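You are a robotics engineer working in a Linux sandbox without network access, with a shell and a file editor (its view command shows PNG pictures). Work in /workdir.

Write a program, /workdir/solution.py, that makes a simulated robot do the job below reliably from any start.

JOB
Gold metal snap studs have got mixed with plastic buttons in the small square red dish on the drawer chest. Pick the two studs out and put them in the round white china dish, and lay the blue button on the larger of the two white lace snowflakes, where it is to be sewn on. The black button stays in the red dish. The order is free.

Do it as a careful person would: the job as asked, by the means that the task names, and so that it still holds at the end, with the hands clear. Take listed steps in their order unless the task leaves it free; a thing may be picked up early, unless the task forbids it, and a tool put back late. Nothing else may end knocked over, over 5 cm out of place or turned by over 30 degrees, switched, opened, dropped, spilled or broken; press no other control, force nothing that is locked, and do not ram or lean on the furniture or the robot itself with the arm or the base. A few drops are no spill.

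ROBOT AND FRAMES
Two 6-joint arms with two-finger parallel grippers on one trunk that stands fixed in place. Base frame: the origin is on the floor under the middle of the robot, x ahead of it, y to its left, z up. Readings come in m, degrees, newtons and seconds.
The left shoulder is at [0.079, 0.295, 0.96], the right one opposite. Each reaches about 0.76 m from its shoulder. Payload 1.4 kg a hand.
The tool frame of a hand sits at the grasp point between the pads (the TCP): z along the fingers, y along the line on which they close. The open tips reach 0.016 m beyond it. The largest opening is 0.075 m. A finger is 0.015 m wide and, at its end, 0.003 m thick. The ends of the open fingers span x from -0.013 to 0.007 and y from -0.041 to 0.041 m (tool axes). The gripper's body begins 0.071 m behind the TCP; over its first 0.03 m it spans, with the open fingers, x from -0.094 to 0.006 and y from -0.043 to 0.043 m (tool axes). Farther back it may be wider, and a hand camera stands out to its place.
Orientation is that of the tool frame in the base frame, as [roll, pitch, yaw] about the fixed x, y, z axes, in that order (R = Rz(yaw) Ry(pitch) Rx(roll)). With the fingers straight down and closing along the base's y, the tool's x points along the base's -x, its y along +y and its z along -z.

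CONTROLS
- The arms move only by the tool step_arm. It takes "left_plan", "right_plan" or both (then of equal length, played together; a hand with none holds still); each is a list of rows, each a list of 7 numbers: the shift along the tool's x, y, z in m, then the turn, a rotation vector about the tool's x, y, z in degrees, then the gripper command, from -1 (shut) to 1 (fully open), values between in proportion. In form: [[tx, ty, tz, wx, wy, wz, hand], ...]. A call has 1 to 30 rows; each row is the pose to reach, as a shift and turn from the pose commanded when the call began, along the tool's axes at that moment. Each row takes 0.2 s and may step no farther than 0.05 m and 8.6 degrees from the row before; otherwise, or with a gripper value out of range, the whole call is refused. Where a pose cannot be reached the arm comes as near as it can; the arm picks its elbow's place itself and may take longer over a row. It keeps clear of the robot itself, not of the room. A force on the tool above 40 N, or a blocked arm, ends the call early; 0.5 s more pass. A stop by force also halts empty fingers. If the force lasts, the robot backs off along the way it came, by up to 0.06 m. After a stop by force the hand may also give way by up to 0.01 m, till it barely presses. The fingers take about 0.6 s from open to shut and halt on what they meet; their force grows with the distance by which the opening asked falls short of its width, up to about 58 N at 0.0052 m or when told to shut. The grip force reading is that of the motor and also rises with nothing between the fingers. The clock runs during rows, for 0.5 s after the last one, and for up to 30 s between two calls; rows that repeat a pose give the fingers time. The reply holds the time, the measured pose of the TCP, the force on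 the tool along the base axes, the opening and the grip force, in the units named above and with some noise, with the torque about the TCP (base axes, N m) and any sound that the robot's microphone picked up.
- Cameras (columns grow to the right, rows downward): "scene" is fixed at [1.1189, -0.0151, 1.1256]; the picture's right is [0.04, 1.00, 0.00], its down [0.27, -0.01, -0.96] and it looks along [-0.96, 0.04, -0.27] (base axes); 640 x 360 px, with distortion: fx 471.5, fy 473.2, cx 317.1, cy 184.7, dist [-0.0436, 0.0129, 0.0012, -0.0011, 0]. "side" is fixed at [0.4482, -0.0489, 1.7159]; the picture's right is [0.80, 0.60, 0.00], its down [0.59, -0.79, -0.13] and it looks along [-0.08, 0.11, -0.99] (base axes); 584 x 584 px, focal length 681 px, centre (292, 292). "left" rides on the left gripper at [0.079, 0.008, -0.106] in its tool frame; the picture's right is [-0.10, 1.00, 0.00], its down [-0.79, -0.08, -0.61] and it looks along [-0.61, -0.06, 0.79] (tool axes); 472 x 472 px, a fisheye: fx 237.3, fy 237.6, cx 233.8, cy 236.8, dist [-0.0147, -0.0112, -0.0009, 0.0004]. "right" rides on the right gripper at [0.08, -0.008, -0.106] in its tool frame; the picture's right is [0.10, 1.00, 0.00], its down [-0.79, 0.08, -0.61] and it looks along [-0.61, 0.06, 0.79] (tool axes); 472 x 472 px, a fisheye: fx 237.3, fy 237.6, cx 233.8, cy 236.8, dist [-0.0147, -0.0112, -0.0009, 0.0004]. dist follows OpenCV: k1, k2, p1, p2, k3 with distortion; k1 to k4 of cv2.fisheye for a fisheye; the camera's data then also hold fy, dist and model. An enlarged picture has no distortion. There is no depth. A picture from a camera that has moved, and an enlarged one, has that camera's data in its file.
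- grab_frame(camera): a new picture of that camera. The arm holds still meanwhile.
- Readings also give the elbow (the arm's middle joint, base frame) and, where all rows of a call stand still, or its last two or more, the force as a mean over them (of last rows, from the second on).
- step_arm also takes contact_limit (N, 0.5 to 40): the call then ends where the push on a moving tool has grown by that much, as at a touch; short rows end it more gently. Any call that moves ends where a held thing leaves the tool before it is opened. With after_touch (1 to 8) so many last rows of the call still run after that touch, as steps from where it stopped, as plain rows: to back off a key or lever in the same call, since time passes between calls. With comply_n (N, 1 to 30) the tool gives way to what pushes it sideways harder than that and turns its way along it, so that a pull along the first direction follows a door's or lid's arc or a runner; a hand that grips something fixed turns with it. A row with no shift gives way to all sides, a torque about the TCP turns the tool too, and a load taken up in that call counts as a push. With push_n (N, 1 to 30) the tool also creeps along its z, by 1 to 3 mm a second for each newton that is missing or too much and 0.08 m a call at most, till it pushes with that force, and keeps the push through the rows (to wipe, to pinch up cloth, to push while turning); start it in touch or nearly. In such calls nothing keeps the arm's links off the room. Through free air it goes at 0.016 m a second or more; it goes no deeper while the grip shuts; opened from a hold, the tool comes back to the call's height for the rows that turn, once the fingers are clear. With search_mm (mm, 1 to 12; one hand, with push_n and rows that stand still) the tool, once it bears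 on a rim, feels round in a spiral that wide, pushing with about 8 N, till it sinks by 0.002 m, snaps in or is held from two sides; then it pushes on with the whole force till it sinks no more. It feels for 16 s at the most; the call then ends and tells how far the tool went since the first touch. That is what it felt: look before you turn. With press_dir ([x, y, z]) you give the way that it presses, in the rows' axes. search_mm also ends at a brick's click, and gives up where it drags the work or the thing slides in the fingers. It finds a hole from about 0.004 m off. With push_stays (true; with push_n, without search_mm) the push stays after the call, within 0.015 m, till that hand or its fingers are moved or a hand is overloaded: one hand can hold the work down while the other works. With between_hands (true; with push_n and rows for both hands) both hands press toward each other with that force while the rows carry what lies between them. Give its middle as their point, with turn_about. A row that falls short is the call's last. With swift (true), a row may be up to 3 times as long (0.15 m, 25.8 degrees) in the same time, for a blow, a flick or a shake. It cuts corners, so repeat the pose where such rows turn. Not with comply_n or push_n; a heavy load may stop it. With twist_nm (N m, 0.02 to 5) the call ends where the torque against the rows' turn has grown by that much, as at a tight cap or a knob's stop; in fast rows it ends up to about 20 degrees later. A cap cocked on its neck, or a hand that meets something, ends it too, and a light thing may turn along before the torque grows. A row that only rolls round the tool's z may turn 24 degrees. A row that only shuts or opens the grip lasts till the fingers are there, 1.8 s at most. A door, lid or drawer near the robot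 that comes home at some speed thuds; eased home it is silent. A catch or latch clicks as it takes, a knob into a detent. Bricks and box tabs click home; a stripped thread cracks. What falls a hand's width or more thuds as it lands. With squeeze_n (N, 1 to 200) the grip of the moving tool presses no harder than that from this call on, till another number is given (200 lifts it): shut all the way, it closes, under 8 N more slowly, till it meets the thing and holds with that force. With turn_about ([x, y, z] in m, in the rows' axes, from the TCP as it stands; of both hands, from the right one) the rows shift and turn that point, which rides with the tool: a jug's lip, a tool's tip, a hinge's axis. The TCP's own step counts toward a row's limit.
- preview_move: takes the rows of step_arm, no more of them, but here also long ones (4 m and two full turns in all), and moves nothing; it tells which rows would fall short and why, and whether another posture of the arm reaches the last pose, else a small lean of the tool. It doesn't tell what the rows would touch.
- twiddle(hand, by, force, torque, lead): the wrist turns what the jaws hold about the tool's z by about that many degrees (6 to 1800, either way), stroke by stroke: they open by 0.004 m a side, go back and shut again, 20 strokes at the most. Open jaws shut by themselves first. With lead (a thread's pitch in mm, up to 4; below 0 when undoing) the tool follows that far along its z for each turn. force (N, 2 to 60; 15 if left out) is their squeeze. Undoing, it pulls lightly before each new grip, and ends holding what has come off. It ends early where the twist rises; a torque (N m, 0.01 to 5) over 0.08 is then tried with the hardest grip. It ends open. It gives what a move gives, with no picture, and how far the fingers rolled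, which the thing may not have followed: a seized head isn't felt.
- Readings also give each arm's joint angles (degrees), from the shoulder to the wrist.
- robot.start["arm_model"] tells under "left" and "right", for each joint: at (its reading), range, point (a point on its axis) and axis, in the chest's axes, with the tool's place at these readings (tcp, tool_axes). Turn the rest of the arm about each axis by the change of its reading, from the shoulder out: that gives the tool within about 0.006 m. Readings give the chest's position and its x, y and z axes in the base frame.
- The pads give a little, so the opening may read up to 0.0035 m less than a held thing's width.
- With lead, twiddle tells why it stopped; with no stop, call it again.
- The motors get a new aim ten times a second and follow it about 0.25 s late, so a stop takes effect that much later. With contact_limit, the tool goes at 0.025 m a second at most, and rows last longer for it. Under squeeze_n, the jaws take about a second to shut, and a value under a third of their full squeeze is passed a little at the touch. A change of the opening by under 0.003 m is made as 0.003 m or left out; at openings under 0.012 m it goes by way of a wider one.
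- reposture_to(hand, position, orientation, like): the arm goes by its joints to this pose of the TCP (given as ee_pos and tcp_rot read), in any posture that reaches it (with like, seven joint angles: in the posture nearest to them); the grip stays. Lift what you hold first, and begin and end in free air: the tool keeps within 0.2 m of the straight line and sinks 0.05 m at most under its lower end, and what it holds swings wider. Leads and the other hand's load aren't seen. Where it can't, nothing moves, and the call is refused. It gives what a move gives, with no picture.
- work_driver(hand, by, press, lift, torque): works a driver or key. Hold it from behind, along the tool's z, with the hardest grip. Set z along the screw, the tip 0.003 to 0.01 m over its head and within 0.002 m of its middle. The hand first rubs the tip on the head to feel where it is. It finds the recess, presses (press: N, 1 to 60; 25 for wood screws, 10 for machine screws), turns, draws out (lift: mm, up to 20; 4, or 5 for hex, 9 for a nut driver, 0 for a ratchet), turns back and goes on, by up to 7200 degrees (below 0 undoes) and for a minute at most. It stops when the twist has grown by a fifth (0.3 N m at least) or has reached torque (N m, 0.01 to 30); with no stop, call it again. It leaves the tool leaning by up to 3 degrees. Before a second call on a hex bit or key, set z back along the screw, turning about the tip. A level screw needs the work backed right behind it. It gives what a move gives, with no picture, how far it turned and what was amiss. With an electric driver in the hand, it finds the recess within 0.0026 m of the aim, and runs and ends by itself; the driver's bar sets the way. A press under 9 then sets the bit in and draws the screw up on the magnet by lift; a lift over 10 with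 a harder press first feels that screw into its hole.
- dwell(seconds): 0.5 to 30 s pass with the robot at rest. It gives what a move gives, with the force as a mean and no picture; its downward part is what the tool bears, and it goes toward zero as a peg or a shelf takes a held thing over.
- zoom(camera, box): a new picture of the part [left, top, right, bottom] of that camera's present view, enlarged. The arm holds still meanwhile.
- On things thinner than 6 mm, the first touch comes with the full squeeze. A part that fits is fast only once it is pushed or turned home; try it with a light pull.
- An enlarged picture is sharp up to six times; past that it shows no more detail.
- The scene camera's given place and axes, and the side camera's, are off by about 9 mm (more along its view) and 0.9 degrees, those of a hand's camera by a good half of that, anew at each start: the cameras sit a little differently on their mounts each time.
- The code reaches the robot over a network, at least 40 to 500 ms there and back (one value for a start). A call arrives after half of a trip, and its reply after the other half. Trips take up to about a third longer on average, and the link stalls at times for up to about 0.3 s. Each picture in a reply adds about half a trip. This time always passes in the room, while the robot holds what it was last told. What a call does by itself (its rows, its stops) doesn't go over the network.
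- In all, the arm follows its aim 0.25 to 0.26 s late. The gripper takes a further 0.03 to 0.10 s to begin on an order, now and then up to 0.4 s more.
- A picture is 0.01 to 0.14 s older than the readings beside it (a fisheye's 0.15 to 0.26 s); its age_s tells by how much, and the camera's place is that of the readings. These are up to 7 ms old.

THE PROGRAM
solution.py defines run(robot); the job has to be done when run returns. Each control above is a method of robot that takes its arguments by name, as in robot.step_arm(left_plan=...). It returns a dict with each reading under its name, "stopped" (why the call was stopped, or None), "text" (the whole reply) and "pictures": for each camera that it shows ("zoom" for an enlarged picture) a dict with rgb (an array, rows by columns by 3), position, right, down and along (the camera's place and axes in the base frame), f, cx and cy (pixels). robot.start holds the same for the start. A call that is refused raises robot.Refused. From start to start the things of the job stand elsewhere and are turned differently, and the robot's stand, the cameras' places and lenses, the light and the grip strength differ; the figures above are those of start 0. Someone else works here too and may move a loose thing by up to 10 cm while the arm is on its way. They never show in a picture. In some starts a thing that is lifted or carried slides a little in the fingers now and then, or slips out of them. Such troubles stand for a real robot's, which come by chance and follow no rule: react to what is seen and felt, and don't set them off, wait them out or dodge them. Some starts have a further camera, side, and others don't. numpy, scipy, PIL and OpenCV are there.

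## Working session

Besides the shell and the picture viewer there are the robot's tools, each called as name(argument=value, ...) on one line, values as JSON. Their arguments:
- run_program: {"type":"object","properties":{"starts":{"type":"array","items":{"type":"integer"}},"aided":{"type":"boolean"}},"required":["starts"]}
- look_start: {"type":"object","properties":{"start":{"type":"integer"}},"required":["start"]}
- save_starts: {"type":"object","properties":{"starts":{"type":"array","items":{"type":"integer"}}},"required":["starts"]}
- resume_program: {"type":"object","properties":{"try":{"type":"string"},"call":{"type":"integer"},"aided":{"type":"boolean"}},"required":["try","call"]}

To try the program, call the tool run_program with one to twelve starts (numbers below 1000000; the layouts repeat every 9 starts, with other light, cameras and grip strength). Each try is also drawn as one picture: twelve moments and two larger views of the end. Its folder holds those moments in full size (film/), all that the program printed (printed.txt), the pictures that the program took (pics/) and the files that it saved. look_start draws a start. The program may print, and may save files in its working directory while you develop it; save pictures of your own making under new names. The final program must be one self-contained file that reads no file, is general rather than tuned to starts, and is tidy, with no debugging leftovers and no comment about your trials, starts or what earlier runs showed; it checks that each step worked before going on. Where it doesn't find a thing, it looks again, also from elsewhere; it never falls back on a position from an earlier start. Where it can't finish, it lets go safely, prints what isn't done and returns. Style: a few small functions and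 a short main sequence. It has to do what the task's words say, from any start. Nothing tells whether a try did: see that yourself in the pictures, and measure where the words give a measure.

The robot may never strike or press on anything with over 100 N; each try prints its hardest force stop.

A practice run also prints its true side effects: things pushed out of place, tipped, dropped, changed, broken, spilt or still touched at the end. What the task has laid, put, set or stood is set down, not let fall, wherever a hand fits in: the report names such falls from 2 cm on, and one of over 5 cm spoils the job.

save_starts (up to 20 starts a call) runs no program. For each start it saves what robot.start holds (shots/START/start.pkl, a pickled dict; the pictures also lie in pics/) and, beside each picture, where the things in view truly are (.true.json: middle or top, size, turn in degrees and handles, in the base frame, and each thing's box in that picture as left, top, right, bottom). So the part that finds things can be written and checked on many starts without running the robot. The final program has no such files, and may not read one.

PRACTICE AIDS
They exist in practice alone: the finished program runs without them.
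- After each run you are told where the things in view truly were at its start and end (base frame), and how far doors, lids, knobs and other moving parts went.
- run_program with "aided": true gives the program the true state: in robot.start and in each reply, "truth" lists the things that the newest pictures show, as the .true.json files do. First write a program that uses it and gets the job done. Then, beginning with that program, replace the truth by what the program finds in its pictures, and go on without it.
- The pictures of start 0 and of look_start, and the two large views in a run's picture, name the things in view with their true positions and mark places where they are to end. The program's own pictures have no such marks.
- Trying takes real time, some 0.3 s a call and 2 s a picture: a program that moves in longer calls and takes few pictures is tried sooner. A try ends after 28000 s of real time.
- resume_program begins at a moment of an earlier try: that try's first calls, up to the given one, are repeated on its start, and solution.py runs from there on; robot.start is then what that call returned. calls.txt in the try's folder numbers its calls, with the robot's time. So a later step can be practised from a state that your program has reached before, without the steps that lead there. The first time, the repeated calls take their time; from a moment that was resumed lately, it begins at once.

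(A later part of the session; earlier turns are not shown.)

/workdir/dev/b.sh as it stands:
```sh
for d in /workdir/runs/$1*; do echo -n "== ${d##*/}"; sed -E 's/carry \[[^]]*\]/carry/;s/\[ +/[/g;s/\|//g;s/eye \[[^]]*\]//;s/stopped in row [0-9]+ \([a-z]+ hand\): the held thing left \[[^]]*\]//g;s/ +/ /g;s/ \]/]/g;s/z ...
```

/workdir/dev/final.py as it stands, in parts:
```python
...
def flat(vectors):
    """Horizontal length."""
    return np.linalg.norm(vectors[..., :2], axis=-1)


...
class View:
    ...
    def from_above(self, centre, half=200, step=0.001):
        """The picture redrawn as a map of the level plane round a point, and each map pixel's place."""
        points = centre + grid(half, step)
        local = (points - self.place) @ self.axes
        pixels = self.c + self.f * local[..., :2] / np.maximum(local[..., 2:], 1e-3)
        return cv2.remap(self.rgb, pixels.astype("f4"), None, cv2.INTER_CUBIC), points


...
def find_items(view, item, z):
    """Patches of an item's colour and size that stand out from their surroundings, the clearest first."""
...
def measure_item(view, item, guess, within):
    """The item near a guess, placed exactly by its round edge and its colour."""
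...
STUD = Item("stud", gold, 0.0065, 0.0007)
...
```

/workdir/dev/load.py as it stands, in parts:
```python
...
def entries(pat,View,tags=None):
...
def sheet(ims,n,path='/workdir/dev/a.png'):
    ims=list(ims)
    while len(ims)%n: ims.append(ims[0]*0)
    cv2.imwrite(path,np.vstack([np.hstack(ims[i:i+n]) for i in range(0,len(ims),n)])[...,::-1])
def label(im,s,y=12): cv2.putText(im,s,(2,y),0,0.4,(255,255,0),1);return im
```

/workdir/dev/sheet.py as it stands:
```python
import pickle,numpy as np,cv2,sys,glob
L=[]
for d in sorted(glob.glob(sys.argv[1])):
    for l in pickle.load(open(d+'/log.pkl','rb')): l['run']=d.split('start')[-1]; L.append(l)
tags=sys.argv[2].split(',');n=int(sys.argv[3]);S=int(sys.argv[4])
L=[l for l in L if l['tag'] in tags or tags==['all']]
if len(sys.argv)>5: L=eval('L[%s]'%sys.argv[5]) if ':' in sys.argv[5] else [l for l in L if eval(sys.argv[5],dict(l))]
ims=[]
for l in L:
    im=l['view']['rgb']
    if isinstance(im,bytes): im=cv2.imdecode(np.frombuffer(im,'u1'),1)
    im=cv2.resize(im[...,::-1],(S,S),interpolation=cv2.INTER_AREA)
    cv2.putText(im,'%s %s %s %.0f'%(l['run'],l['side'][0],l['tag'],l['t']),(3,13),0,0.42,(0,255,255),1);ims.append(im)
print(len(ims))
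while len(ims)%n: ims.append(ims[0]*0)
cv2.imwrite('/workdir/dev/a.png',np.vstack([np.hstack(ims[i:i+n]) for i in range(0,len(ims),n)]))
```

```bash
cd /workdir; ls runs/014_start37 runs/014_start37/film | head -40
```

```text
runs/014_start37:
brief.txt
calls.txt
film
film.png
log.pkl
notes.txt
pics
printed.txt
solution.py

runs/014_start37/film:
00_0s.png
01_33s.png
02_61s.png
03_100s.png
04_126s.png
05_158s.png
06_196s.png
07_248s.png
08_310s.png
09_430s.png
10_536s.png
11_660s.png
```

```bash
cd /workdir; python dev/sheet.py 'runs/014_start37' touch,locate,find_loose,carry,lower,count 10 160 '140<t<330'
```

```text
65
```

View /workdir/dev/a.png

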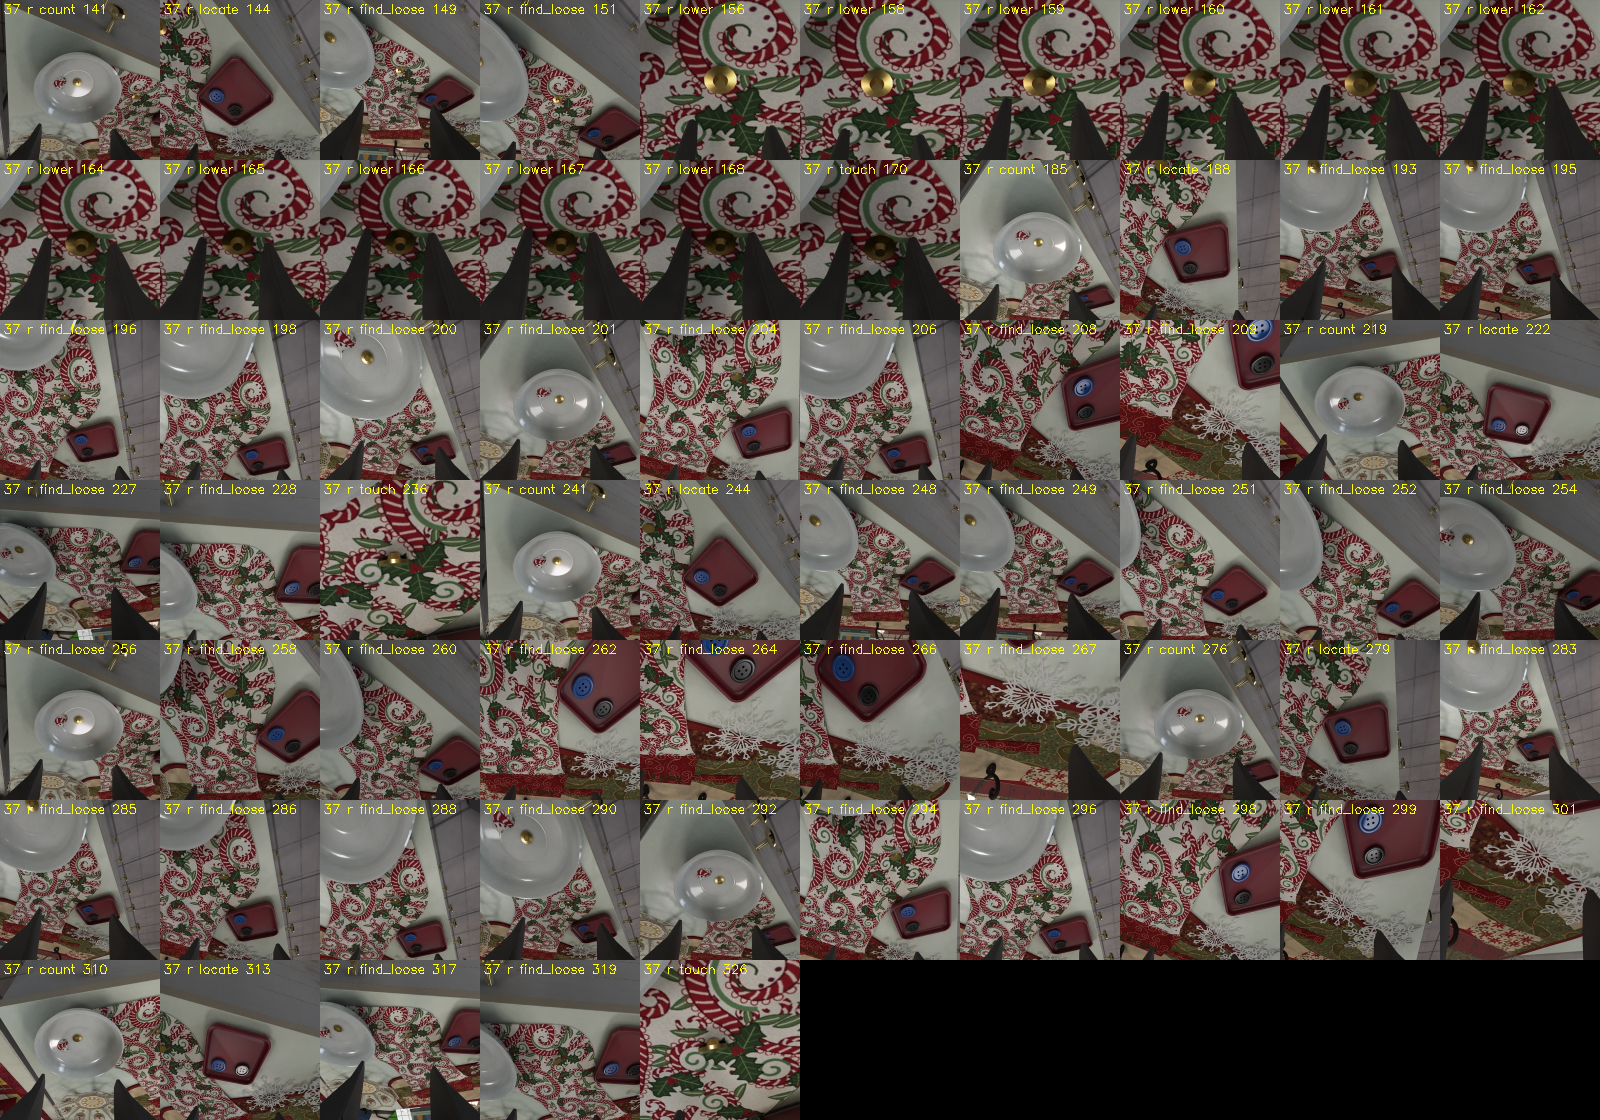

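View /workdir/runs/014_start37/film.png

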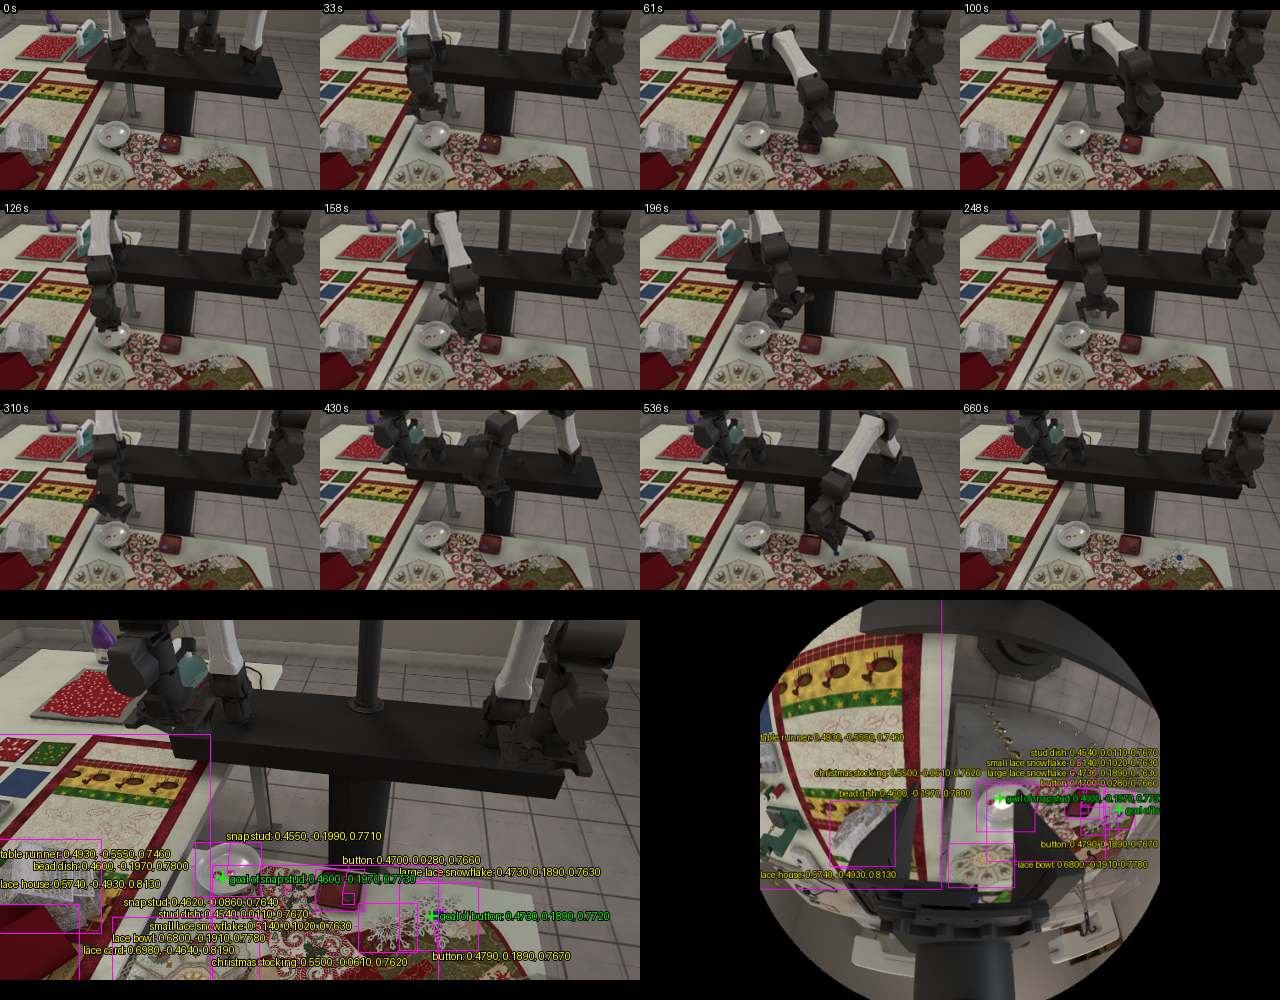

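```bash
cd /workdir; python dev/sheet.py 'runs/014_start40' touch,locate,find_loose,carry,lower,count 10 160 '150<t<200 or 515<t<640'; grep -n -A45 't156 loose' runs/014_start40/notes.txt | cut -c1-200
```

```text
53
148:    t156 loose [ 445.7 -108.8  764.2]
149-# r0.1 yaw-50 lean2 b3 op22
150-r 162.0 pick want [16.6  9.7  0. ] moved [15.2  9.8  6.8] at [ 444.  -108.9  865.1] F [1.0, 0.7, -0.3] gap 0.0216  
151-r 163.7 pick want [ -1.6   0.6 -60.9] moved [  0.9   1.9 -58.1] at [ 444.9 -107.   807. ] F [1.1, 0.3, 1.6] gap 0.0216  
152-   meas 1.93 [ 446.3 -109.6  764.9] rel [  2.3  -3.8 -42.1]
153-r 165.4 lower want [ -0.9  -1.1 -12. ] moved [ -4.5  -2.1 -14.2] at [ 440.4 -109.1  792.8] F [-3.1, -1.7, 1.0] gap 0.0216  
154-   meas 1.91 [ 446.1 -109.8  764.9] rel [  5.5   0.8 -27.9]
155-r 167.0 lower want [  1.6   0.  -12. ] moved [ 4.3  1.4 -8.8] at [ 444.6 -107.8  783.9] F [-0.4, 0.4, 0.7] gap 0.0216  
156-   meas 1.89 [ 446.6 -110.1  764.9] rel [  2.7  -2.  -19. ]
157-r 168.5 lower want [-0.6 -0.9 -7.7] moved [ -3.4  -2.  -11. ] at [ 441.2 -109.8  772.9] F [-2.4, -0.5, 0.4] gap 0.0216  
158-   meas 1.91 [ 446.3 -109.8  764.9] rel [ 4.7  1.9 -8. ]
159-r 170.1 lower want [ 1.3  0.4 -3. ] moved [ 2.   0.7 -0.8] at [ 443.2 -109.   772.1] F [-2.2, -1.1, 1.8] gap 0.0216  
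160-   meas 1.89 [ 446.3 -110.1  764.9] rel [ 3.3  0.2 -7.2]
161-r 171.7 lower want [ 0.  0. -3.] moved [ 0.2  0.  -3.3] at [ 443.4 -109.   768.8] F [-2.3, -0.4, 1.1] gap 0.0216  
162-   meas 1.86 [ 446.1 -110.1  764.9] rel [ 2.8  0.1 -3.9]
163-r 173.3 lower want [-0.2 -0.2 -3. ] moved [ 0.7  0.3 -2.8] at [ 444.1 -108.7  766. ] F [-0.5, 0.0, 1.5] gap 0.0216  
164-   meas 1.84 [ 446.1 -110.1  764.9] rel [ 2.3 -0.5 -1.1]
165-r 174.9 lower want [-0.6 -0.4 -3. ] moved [-0.5 -0.3 -4.2] at [ 443.7 -109.   761.8] F [-2.6, -0.3, 1.2] gap 0.0216  
166-   meas 1.82 [ 445.6 -110.1  764.9] rel [ 2.2 -0.1  3.1]
167-r 176.5 lower want [-0.6 -0.2 -3. ] moved [ 0.3  0.3 -0.2] at [ 444.  -108.7  761.6] F [-0.6, -0.5, 2.5] gap 0.0216  
168-   meas 1.84 [ 445.8 -109.6  764.9] rel [2.  0.  3.3]
169-r 178.1 lower want [ 0.  0. -3.] moved [ 0.1 -0.4 -0.3] at [ 444.1 -109.   761.3] F [-3.2, -1.4, 3.5] gap 0.0216  
170-   meas 1.81 [ 445.6 -110.1  764.9] rel [ 1.8 -0.2  3.6]
171-r 179.6 lower want [ 0.  0. -3.] moved [-0.1  0.2 -0.1] at [ 444.  -108.8  761.2] F [-3.5, -1.3, 4.1] gap 0.0216  
172-# z761.2
173-   meas 1.95 [ 447.3 -110.3  761.9] rel [3.7 0.1 0.7]
174-r 182.8 pick want [0. 0. 0.] moved [-1.1 -0.9 -0.4] at [ 442.8 -109.7  760.8] F [-2.6, -0.9, 5.0] gap 0.0  ['heard: thud']
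175-# shut g0.0
176-r 184.7 pick want [0. 0. 0.] moved [-1.3 -0.4  1.2] at [ 441.5 -110.1  762. ] F [-2.4, -1.9, 0.2] gap 0.022  
177-r 186.2 rise want [ 3.2  1.6 24.2] moved [ 0.7 -0.   3.8] at [ 442.3 -110.2  765.8] F [3.4, 1.0, -1.9] gap 0.022  
178-r 187.8 rise want [ 0.   0.  20.4] moved [-2.5 -0.6 18. ] at [ 439.8 -110.8  783.8] F [-0.1, 0.4, -1.8] gap 0.022  
179-# rel [3.7 0.1 0.7] g22.0
180-r 189.5 rise want [ 4.6  2.3 34.4] moved [ 5.8  2.  35.8] at [ 445.6 -108.8  819.6] F [0.0, -1.2, -1.9] gap 0.022  
181-r 192.4 locate want [   9.9 -160.    38.6] moved [  11.3 -158.4   42.3] at [ 456.9 -267.2  861.9] F [4.5, -0.7, 0.7] gap 0.075  
182-   find white dish 1.43 [ 470.7 -257.2  798.2] 0
183-located white dish 1.43 [ 470.7 -257.2  798.2] 0
184-# n=1
185-r 195.9 locate want [-13.7 218.7  -3.7] moved [-14.8 217.7   3.2] at [442.1 -49.5 865.1] F [-1.8, -1.3, 0.4] gap 0.075  
186-   find red dish 1.65 [448.8 -31.4 770.2] 0
187-located red dish 1.65 [448.8 -31.4 770.2] 0
188-r 200.3 find_loose want [ -7.3 -78.9  -6.9] moved [ -7.3 -78.5 -11.7] at [ 434.8 -128.   853.3] F [3.8, 2.9, 0.1] gap 0.075  
189-r 202.1 find_loose want [10.1  4.8  4.9] moved [7.8 3.5 5.7] at [ 442.6 -124.6  859.1] F [-1.5, 0.0, 0.3] gap 0.075  
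190-r 204.3 find_loose want [  7.  -71.8  -0.9] moved [  9.2 -71.1  -3.7] at [ 451.8 -195.7  855.4] F [3.6, 1.7, -1.3] gap 0.075  
191-r 206.6 find_loose want [  2.7 -73.2   2.9] moved [  2.4 -73.6   3.3] at [ 454.3 -269.3  858.7] F [4.3, -0.1, 0.4] gap 0.075  
192-   meas 0.37 None rel None
193-r 209.5 find_loose want [ 34.6 160.2  -0.5] moved [ 34.7 161.1   6.6] at [ 489.  -108.2  865.3] F [-4.7, -1.9, -0.9] gap 0.075  
```

View /workdir/dev/a.png

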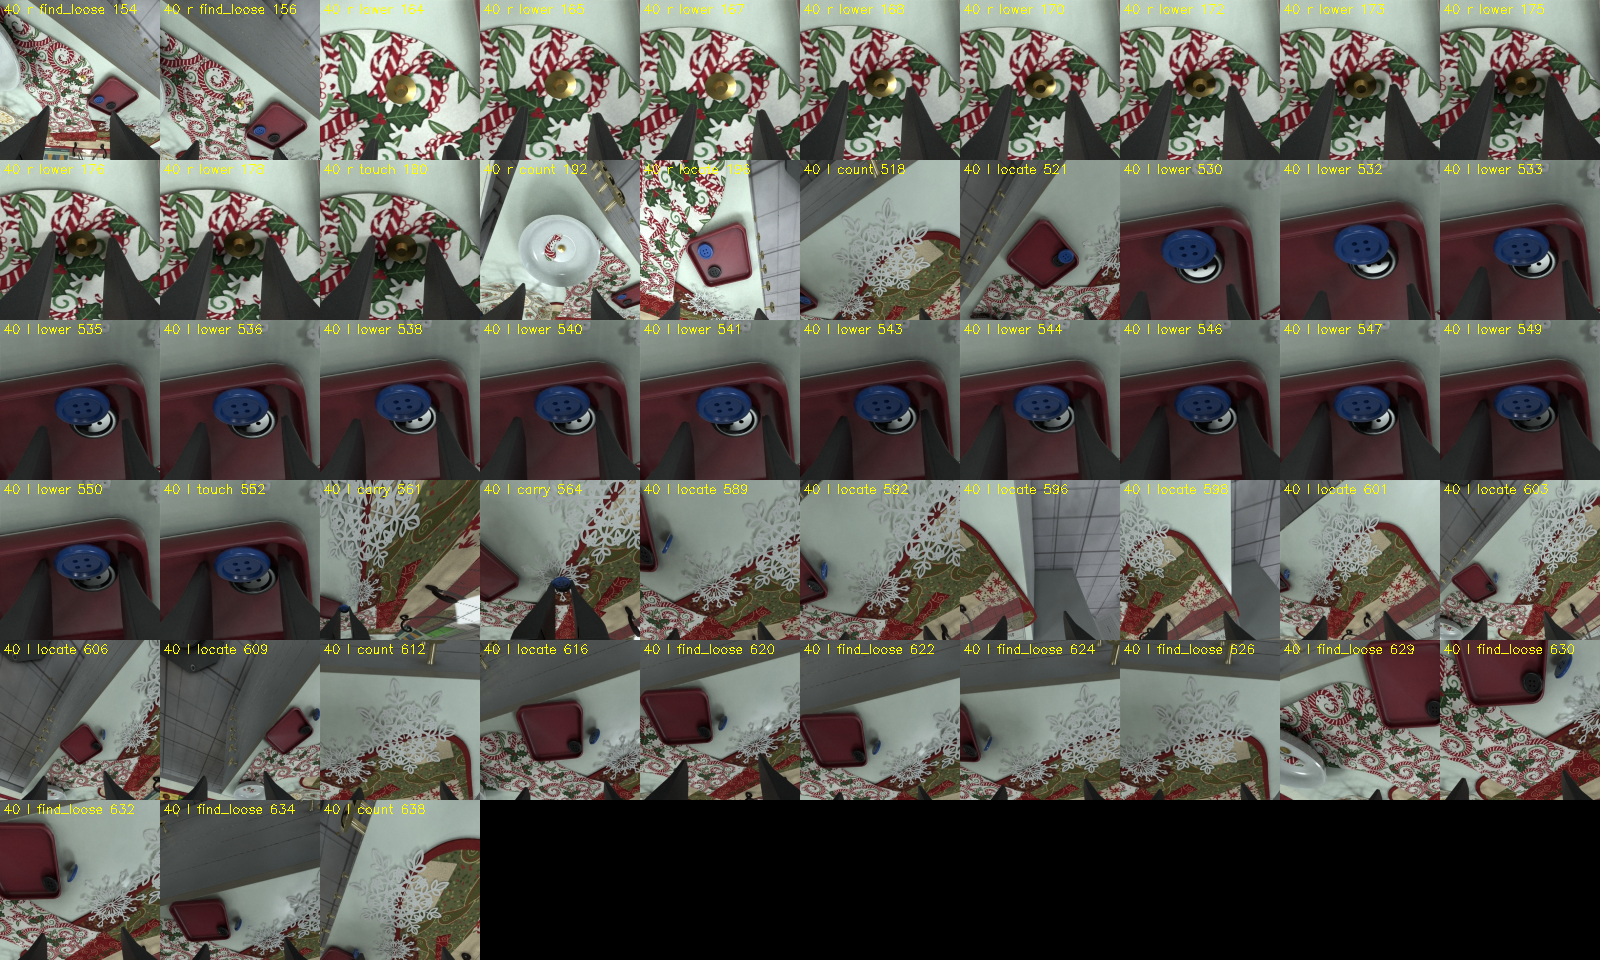

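```bash
cd /workdir; sh dev/b.sh 014_start38; sh dev/b.sh 014_start39; sh dev/b.sh 014_start43; sh dev/b.sh 013; cat dev/exp2.py | head -60
```

```text
== 014_start38
 right table 752 sag [-2.1 2.6 4.8] n=0 
 t38 loose [378.8 39.4 763.6] r0.2 yaw-50 lean2 b3 op22 z66.7 shut g12.0 STOP 62.9 rise LOST 62.9 rise [381.4 36. 772.4] rel [0.5 0.6 0.7] g0.0 carry None g0.0 n=0 
 t73 loose [377.3 38.4 766.7] r0.1 yaw-30 lean2 b3 op23 z65.9 shut g11.6 rel [2.8 0.4 0.7] g8.0 SHIFT [30.3 -42.2 0.] carry g8.0 rel z68.2 F5.0 n=1 
 t133 loose [374.3 11.4 766.3] r0.3 yaw0 lean4 b1 op20 z65.1 shut g11.0 rel [2.9 -0.2 0.7] g11.0 DROP 0.08 n=1 
 t177 loose [379.5 55.4 765.2] r0.4 yaw-100 lean13 b1 op22 z67.8 z67.3 shut g11.8 rel [0.7 0.1 0.7] g8.0 carry g8.0 rel z68.1 F3.5 n=2 
 left table 756 sag [5.1 1.2 -6.1] n=0 
 t290 loose [413.2 -4.8 764.6] r0.3 yaw-60 lean8 b6 op29 z62.7 shut g20.6 rel [6.8 -0.4 2.] g20.6 DROP 0.62 n=0 
 t342 loose [421. 101.7 762.7] r0.1 yaw-80 lean2 b4 op31 z57.6 shut g20.8 rel [9.4 -2.3 2.] g20.8 SHIFT [18.6 83.6 0.] carry None g20.8 rel z58.1 F1.8 PUTBACK n=0 
 t451 loose [430.7 101.7 762.7] r0.0 yaw30 lean2 b5 op31 z64.6 shut g20.6 rel [3.1 -0.3 2.] g20.6 carry g20.6 rel z63.7 F3.0 n=1 n=1
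== 014_start39
 right table 756 sag [-0.4 1.5 1.4] n=0 
 t40 loose [432.8 35.8 761.9] r0.2 yaw-80 lean4 b2 op22 z65.4 z65.4 shut g11.7 rel [2. 1.5 0.7] g11.7 DROP 0.10 n=0 
 t98 loose [433.3 1.3 765.3] r0.2 yaw0 lean4 b1 op22 z64.6 shut g12.0 rel [0.2 -0.8 0.7] g12.0 SHIFT [23.4 92.5 0.] carry None g12.0 rel z65.2 F2.5 PUTBACK n=0 
 t190 loose [434. 3.3 764.8] r0.1 yaw-20 lean2 b3 op22 z64.5 shut g11.7 rel [-0.3 -0.7 0.7] g11.7 DROP 0.34 n=0 
 t231 loose [451.8 44.5 764.8] r1.1 yaw-50 lean30 b-0 op20 z71.1 z66.9 z66.4 shut g11.7 rel [-0.7 1.4 0.7] g11.7 carry g11.7 rel z67.8 F1.7 n=1 
 t323 loose [439.3 -68.5 766.3] r0.1 yaw-30 lean2 b3 op23 z61.9 shut g7.8 rel [7.1 1.3 0.7] g7.8 carry g7.8 rel z69.9 F2.1 n=2 
 left table 768 sag [1.3 -4.5 -2.] n=0 
 t400 loose [476.7 5.7 760.] r0.3 yaw-60 lean13 b4 op29 z63.6 z63.6 shut g20.8 rel [3.7 -0.2 2.] g20.8 DROP 0.56 n=0 
 t462 loose [470.1 107.1 764.2] r0.0 yaw0 lean2 b5 op31 z62.8 shut g20.8 rel [7. 0.1 2.] g20.8 SHIFT [-44.7 87.8 0.] carry g20.8 rel z65.5 F1.7 n=1 n=1
== 014_start43
 right table 746 sag [0.4 4.2 -0.] n=0 
 t42 loose [381.7 -6.6 768.2] r0.2 yaw-50 lean2 b3 op22 z67.0 shut g11.9 rel [3.5 1.8 0.7] g11.9 DROP 0.20 n=0 
 t88 loose [382.2 -38.6 767.] r0.1 yaw0 lean4 b2 op22 z66.7 shut g11.9 rel [2.4 -1.8 0.7] g11.9 SHIFT [77.3 -2.1 0.] carry g11.9 rel z69.8 F1.2 n=1 
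 t145 loose [403.7 0.4 766.9] r0.7 yaw-70 lean30 b-0 op21 z74.0 z71.6 shut g11.0 rel [-1.1 0.6 0.1] g11.0 DROP 0.55 n=1 
 t214 loose [408.2 -146.8 771.8] r0.1 yaw20 lean2 b3 op23 z62.5 shut g3.5 rel [7. 0.5 0.7] g3.5 carry g3.5 rel z74.2 F1.5 n=2 
 left table 758 sag [0.8 0.1 -1.2] n=0 
 t306 loose [424.1 -61. 764.] r0.4 yaw-50 lean8 b6 op28 z64.0 shut g20.6 rel [4.4 2.7 2.] g20.6 DROP 0.66 n=0 
 t359 loose [424.8 65. 764.1] r0.0 yaw0 lean2 b5 op31 z60.7 shut g21.2 rel [3.7 -0.3 2.] g21.2 SHIFT [-21.1 46.2 0.] carry g21.2 rel z64.9 F2.1 n=1 n=1
== 013_start27
 right table 747 sag [1.2 3.9 -3.3] n=0 
 t40 loose [430. 61.7 769.2] r0.2 yaw0 lean8 b1 op23 z67.5 shut g11.6 rel [0.6 0.6 0.7] g11.6 carry g11.6 rel z70.6 F1.3 n=1 
 t92 loose [429. 100.7 767.3] r0.2 yaw-100 lean4 b2 op22 z67.9 shut g11.6 rel [1. -1.9 0.7] g11.6 carry g11.6 rel z70.7 F1.8 n=2 
 left table 757 sag [-1. 0.8 1.3] n=0 
 t180 loose [469.7 39.7 765.4] r0.1 yaw-60 lean2 b7 op29 z66.4 shut g20.8 rel [5.3 1.1 2.] g20.8 carry g20.8 rel z67.5 F1.5 n=1 n=1
== 013_start32
 right table 748 sag [-1. 4.5 2.] n=0 
 t45 loose [428.9 9. 769.9] r0.1 yaw0 lean4 b2 op22 z66.3 z66.1 shut g11.5 rel [-0.7 0. 0.7] g11.5 carry g11.5 rel z70.6 F4.8 n=1 
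 t136 loose [430.1 48.5 766.3] r0.2 yaw-100 lean4 b2 op22 z69.2 z68.6 shut g11.8 rel [1.4 0.2 0.7] g11.8 carry g11.8 rel z71.0 F1.6 n=2 
 left table 765 sag [1.6 -2.5 -2.3] n=0 
 t270 loose [468.9 -3.5 765.1] r0.2 yaw40 lean13 b3 op29 z64.9 shut g21.0 rel [2.2 -1.8 2.] g21.0 carry g21.0 rel z65.8 F1.4 n=1 n=1
== 013_start33
 right table 747 sag [1.1 2.7 -2.9] n=0 
 t43 loose [436.1 9.3 769.] r0.1 yaw0 lean2 b3 op22 z66.4 shut g11.6 rel [3.7 0.5 0.7] g11.6 carry g11.6 rel z68.8 F2.2 n=1 
 t106 loose [438.9 45.8 766.3] r0.2 yaw-100 lean4 b2 op22 z67.9 shut g11.6 rel [0.5 -3.9 0.7] g11.6 carry g11.6 rel z69.9 F1.0 n=2 
 left table 756 sag [-0.1 0.1 -1.6] n=0 
 t209 loose [469.2 -18.9 767.3] r0.3 yaw40 lean8 b4 op29 z66.3 shut g20.7 rel [2.2 -0.4 2.] g21.4 carry g20.7 rel z65.1 F-0.9 n=1 n=1
== 013_start34
 right table 748 sag [0.6 4.8 -0.2] n=0 
 t42 loose [381.7 -42.9 768.4] r0.1 yaw0 lean4 b2 op22 z67.1 shut g0.0 rel [1.8 -0.2 0.7] g21.9 n=0 
 t83 loose [384.4 -10.4 768.4] r0.2 yaw-40 lean2 b3 op21 z67.0 shut g11.6 rel [3.8 1.6 0.7] g11.6 carry g11.6 rel z69.5 F0.9 n=1 
 t140 loose [373.4 -46.9 767.] UP r1.0 yaw-30 lean2 b0 op19 z66.2 shut g11.6 rel None g11.6 carry g11.6 rel z70.2 F0.7 n=2 
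 left table 758 sag [1.2 -0.2 -0.6] n=0 
 t231 loose [421.7 -66.6 763.7] r0.3 yaw-50 lean8 b4 op28 z64.8 shut g20.8 rel [1.4 2.5 2.] g20.8 carry g20.8 rel z64.2 F2.0 n=1 n=1
== 013_start35
 right table 748 sag [1. 3.8 -2.9] n=0 
 t44 loose [433.5 -47.4 765.4] r0.1 yaw0 lean4 b2 op22 z64.4 shut g11.6 rel [1.5 0. 0.7] g11.6 carry g11.6 rel z69.3 F4.0 n=1 
 t110 loose [433.5 -8.4 764.6] r0.2 yaw-40 lean2 b3 op22 z64.3 shut g11.7 rel [2.5 0.2 0.7] g11.7 carry g11.7 rel z68.7 F4.2 n=2 
 left table 756 sag [-1.9 1.9 -0.8] n=0 
 t211 loose [469.3 -73.3 771.6] r0.3 yaw-50 lean18 b3 op28 z71.2 shut g20.7 rel [3.5 2. 2.] g20.7 STOP 244.7 carry stopped in row 5 (left hand): the held thing left [467.8 66.3 791.5] LOST 244.7 carry carry None g0.0 n=0 
 t262 loose [470.7 23.7 771.7] r0.1 yaw90 lean2 b4 op31 z63.2 shut g21.1 rel [10.7 0. 2.] g21.1 carry g21.1 rel z71.7 F0.4 n=1 n=1
== 013_start36
 right table 749 sag [1.8 4.1 -1.4] n=0 
 t41 loose [429.6 98.2 769.8] r0.2 yaw-90 lean4 b2 op22 z68.1 shut g11.9 rel [2.8 0.9 0.7] g11.9 carry g11.9 rel z72.1 F1.0 n=1 
 t103 loose [432.1 65.7 768.4] r0.2 yaw0 lean8 b1 op23 z67.4 z68.0 shut g11.6 rel [-0.1 0.5 0.7] g11.6 carry g11.6 rel z71.2 F1.1 n=2 
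 left table 758 sag [-0.7 1.2 1.7] n=0 
 t214 loose [477.8 36.2 763.3] r0.3 yaw30 lean8 b5 op28 z66.2 shut g21.1 rel [3.4 -2.4 2.] g21.1 carry g21.1 rel z67.4 F1.9 n=1 n=1

# ---- squeeze experiment
def deliver(hand,item,count,goal):
    global SQUEEZE
    if hand.side=='left': raise NotFound('skip')
    views=calibrate(hand)
    hand.known={p:best(p.find(v,hand.table) for v in views) for p in (TRAY,goal)}
    locate(hand,TRAY);hand.table=hand.known[TRAY].centre[2]-TRAY.rim;brief('seen floor %.1f'%((hand.table+TRAY.floor)*1000))
    trials=[(3,6,6),(3,6,15),(8,3.5,6),(8,3.5,15),(15,2,6),(15,2,15),(4,7,6),(4,7,15),(8,5,6),(8,5,15),(15,3.5,6),(15,3.5,15)]
    home=None
    for n in range(17):
        if not trials: break
        view=locate(hand,TRAY)
        spots=[s for s in find_items(view,item,hand.table+TRAY.floor) if hand.in_tray(s.centre) and shows_post(view,s.centre)]
        if not spots: brief('none');break
        spot=min(spots[:2],key=lambda s:flat(s.centre-hand.pivot));wall=-1000*beyond_tray(spot.centre,*hand.known[TRAY][1:])-3
        if home is None or wall<12 or not shows_post(view,spot.centre):
            SQUEEZE=6;brief('\n  plan wall %.0f'%wall);fetch(hand,item,spot.centre,view,0)
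        else:
            lean,bite,SQUEEZE=trials.pop(0);brief('\n  lean',lean,'bite',bite,'SQ',SQUEEZE)
            g=plan_grasp(hand,item,spot.centre,view,0);SUM.pop()
            yaw=np.degrees(np.arctan2(-g[0][0,1],g[0][1,1]))
            pick(hand,item,spot.centre,(attitude(yaw,lean),spin(yaw)@[-bite/1000,0,-item.edge],g[2]))
        R=hand.took_at[1];SUM[-2:]=SUM[-2:];brief('lean%.1f roll%.1f'%(np.degrees(np.arcsin(-R[2,0])),np.degrees(np.arcsin(R[2,1]))))
        if home is None: home=spot.centre-hand.known[TRAY].centre
        if hand.holds:
            tip,ax=hand.took_at;hand.took_at=tip+at_height(home+hand.known[TRAY].centre-spot.centre,0),ax
            for _ in range(3): hand.move(rest=8)
            brief('then g%.1f f%.1f'%(hand.gap*1000,hand.read('finger_force')))
            put_back(hand,item)
        rise(hand,BOWL.rim+0.02)
    return True
```

```bash
cd /workdir; grep -l "held thing left" runs/*/notes.txt | wc -l; grep -H "held thing left" runs/*/notes.txt | grep -v '#' | sed -E 's/want \[[^]]*\]//;s/F \[[^]]*\]//;s/runs\///;s/notes.txt//' | cut -c1-170; grep -H thud runs/*/notes.txt | cut -c1-60
```

```text
16
005_start7/:r 36.5  moved [-2.9 -3.3  7.5] at [377.3 -11.5 776.7]  gap 0.0035 19.7 stopped in row 4 (right hand): the held thing left the tool; the commanded pose is now 
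006_start21/:l 488.6 carry  moved [ 5.5 75.4 -7.1] at [446.5  56.8 781.9]  gap 0.0 stopped in row 5 (left hand): the held thing left the tool; the commanded pose is now t
008_start27/:r 229.2 rise  moved [-0.6 -2.7  7.5] at [442.3  62.7 775.5]  gap 0.0038 stopped in row 3 (right hand): the held thing left the tool; the commanded pose is no
008_start32/:r 61.8 rise  moved [ 2.3  2.  26.6] at [426.9   8.7 814.3]  gap 0.0043 stopped in row 4 (right hand): the held thing left the tool; the commanded pose is now
008_start32/:r 204.3 pick  moved [2.1 1.7 1.8] at [425.9  31.1 769.6]  gap 0.0 stopped in row 2 (right hand): the held thing left the tool; the commanded pose is now the 
008_start32/:r 286.9 pick  moved [1.5 2.1 1.6] at [424.4  35.4 769.5]  gap 0.0 stopped in row 1 (right hand): the held thing left the tool; the commanded pose is now the 
010_start1/:r 735.2 pick  moved [2.1 2.4 2. ] at [446.1 -16.2 768.2]  gap 0.0 stopped in row 1 (right hand): the held thing left the tool; the commanded pose is now the m
010_start2/:r 821.7 pick  moved [0.4 1.4 0.8] at [389.1  31.1 768.4]  gap 0.0 stopped in row 1 (right hand): the held thing left the tool; the commanded pose is now the m
010_start2/:r 1144.7 rise  moved [1.  0.7 4.7] at [396.7  45.9 771.1]  gap 0.0 stopped in row 3 (right hand): the held thing left the tool; the commanded pose is now the 
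010_start2/:r 1313.4 rise  moved [-1.8 -2.6 17.7] at [412.    7.8 784.5]  gap 0.0 stopped in row 4 (right hand): the held thing left the tool; the commanded pose is now t
010_start4/:r 700.5 pick  moved [0.8 0.9 1. ] at [432.3 -39.5 765.5]  gap 0.0 stopped in row 3 (right hand): the held thing left the tool; the commanded pose is now the m
010_start4/:r 979.3 put_back  moved [3.3 0.2 2.5] at [454.4 -49.  789.1]  gap 0.0 stopped in row 1 (right hand): the held thing left the tool; the commanded pose is now t
010_start7/:r 400.9 rise  moved [3.5 1.6 9.1] at [382.5 -41.7 775.7]  gap 0.0 stopped in row 4 (right hand): the held thing left the tool; the commanded pose is now the m
011_start1/:r 149.8 lower  moved [0.5 2.1 2.3] at [429.1  -1.8 770.8]  gap 0.0006 stopped in row 2 (right hand): the held thing left the tool; the commanded pose is now t
011_start4/:r 127.9 rise  moved [ 0.  -0.8  1.5] at [428.5 -59.7 765.9]  gap 0.0035 stopped in row 4 (right hand): the held thing left the tool; the commanded pose is now
011_start7/:r 357.0 rise  moved [-0.5 -0.7  4.1] at [381.9 -52.3 772.6]  gap 0.0035 stopped in row 4 (right hand): the held thing left the tool; the commanded pose is now
011_start7/:r 850.4 pick  moved [-1.7  1.7  6.1] at [376.2 -70.6 771.8]  gap 0.0011 stopped in row 2 (right hand): the held thing left the tool; the commanded pose is now
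012_start1/:r 115.2 rise  moved [1.9 1.1 7.5] at [430.1  -0.3 773.5]  gap 0.0 stopped in row 4 (right hand): the held thing left the tool; the commanded pose is now the m
012_start1/:r 464.4 pick  moved [5.  3.6 5. ] at [433.5   5.9 770.9]  gap 0.0 stopped in row 4 (right hand): the held thing left the tool; the commanded pose is now the m
012_start1/:r 564.7 rise  moved [-1.6 -0.2  5.6] at [437.7  12.7 772.2]  gap 0.0081 stopped in row 4 (right hand): the held thing left the tool; the commanded pose is now
012_start4/:r 225.6 rise  moved [-1.1 -1.   1.8] at [430.7 -55.1 766.3]  gap 0.0037 stopped in row 4 (right hand): the held thing left the tool; the commanded pose is now
012_start4/:r 794.3 rise  moved [-1.1  0.3  5.3] at [433.8 -44.5 769.7]  gap 0.0 stopped in row 4 (right hand): the held thing left the tool; the commanded pose is now th
012_start4/:r 893.0 rise  moved [0.2 0.2 4.3] at [444.3 -37.  769.2]  gap 0.0 stopped in row 4 (right hand): the held thing left the tool; the commanded pose is now the m
012_start4/:r 936.8 rise  moved [-2.6 -0.2  6.4] at [447.3 -35.1 771. ]  gap 0.0 stopped in row 4 (right hand): the held thing left the tool; the commanded pose is now th
012_start4/:r 978.7 rise  moved [-1.7 -0.1  3. ] at [447.2 -37.  767.5]  gap 0.0 stopped in row 4 (right hand): the held thing left the tool; the commanded pose is now th
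012_start7/:r 282.2 rise  moved [2.5 1.4 8.9] at [376.4 -46.2 776.8]  gap 0.0 stopped in row 4 (right hand): the held thing left the tool; the commanded pose is now the m
012_start7/:r 374.3 rise  moved [-1.6 -1.4  6.8] at [381.1 -41.1 776.7]  gap 0.0 stopped in row 4 (right hand): the held thing left the tool; the commanded pose is now th
012_start7/:r 483.8 rise  moved [2.3 1.8 6.7] at [386.2 -32.6 773.7]  gap 0.0 stopped in row 4 (right hand): the held thing left the tool; the commanded pose is now the m
012_start7/:r 601.5 lower  moved [-0.4  0.3 -8.7] at [392.6 -31.  779.3]  gap 0.0 stopped in row 2 (right hand): the held thing left the tool; the commanded pose is now t
013_start35/:l 244.7 carry  moved [ 1.4 66.5 -3.6] at [467.8  66.3 791.5]  gap 0.0 stopped in row 5 (left hand): the held thing left the tool; the commanded pose is now t
014_start38/:r 62.9 rise  moved [-1.1  1.   5.7] at [381.4  36.  772.4]  gap 0.0 stopped in row 4 (right hand): the held thing left the tool; the commanded pose is now th
runs/006_start20/notes.txt:l 531.8 pick want [ 0.2  1.  -3. 
runs/014_start40/notes.txt:r 182.8 pick want [0. 0. 0.] move
```

```bash
cd /workdir; cat > dev/t17.py <<'E'
import sys;sys.path.insert(0,'dev')
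from final import *
from load import *
ims=[]
P=np.array([.4625,-.081,.7654])
for l,v in entries('runs/014_start37',View,('find_loose','touch','locate')):
    if l['side']!='right' or l['t']<186 or l['t']>330: continue
    if flat(v.aim-P)>0.09: continue
    im,_=v.from_above(P,80,0.00025)
    s=[x for x in find_items(v,STUD,P[2]) if flat(x.centre-P)<0.012]
    m=measure_item(v,STUD,P,0.008)
    im=im.copy();label(im,'%.0f f%.2f m%.2f'%(l['t'],s[0].score if s else 0,m.score))
    ims.append(im)
sheet(ims,9)
E
python dev/t17.py
```

```text
(no output)
```

View /workdir/dev/a.png

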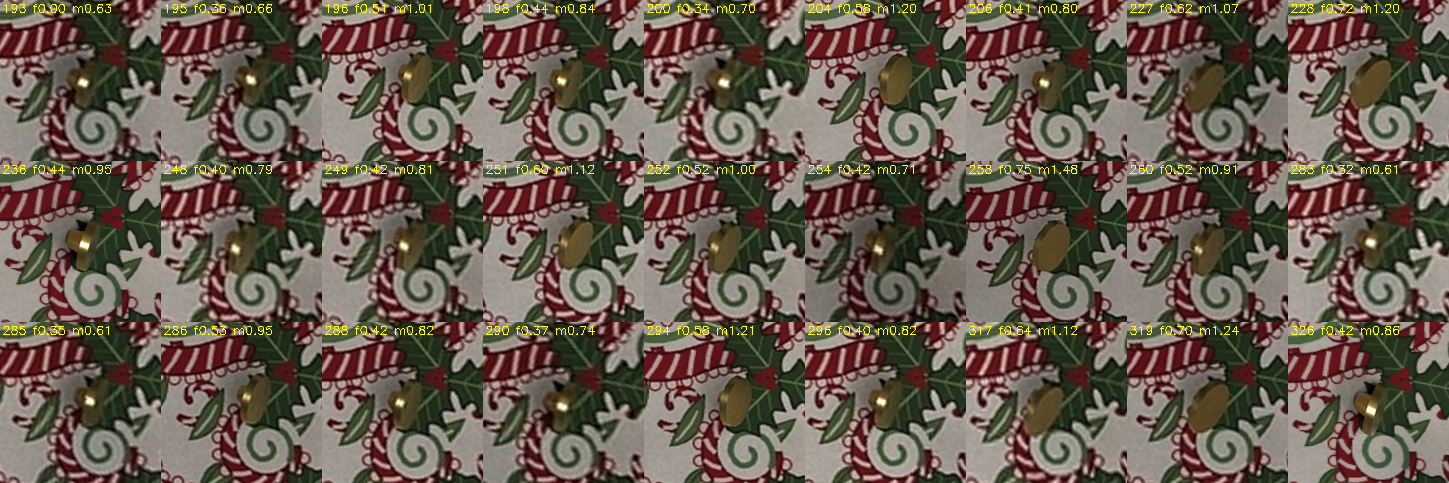

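```bash
cd /workdir; python dev/sheet.py 'runs/014_start45' touch,locate 6 260 '140<t<760'
```

```text
18
```

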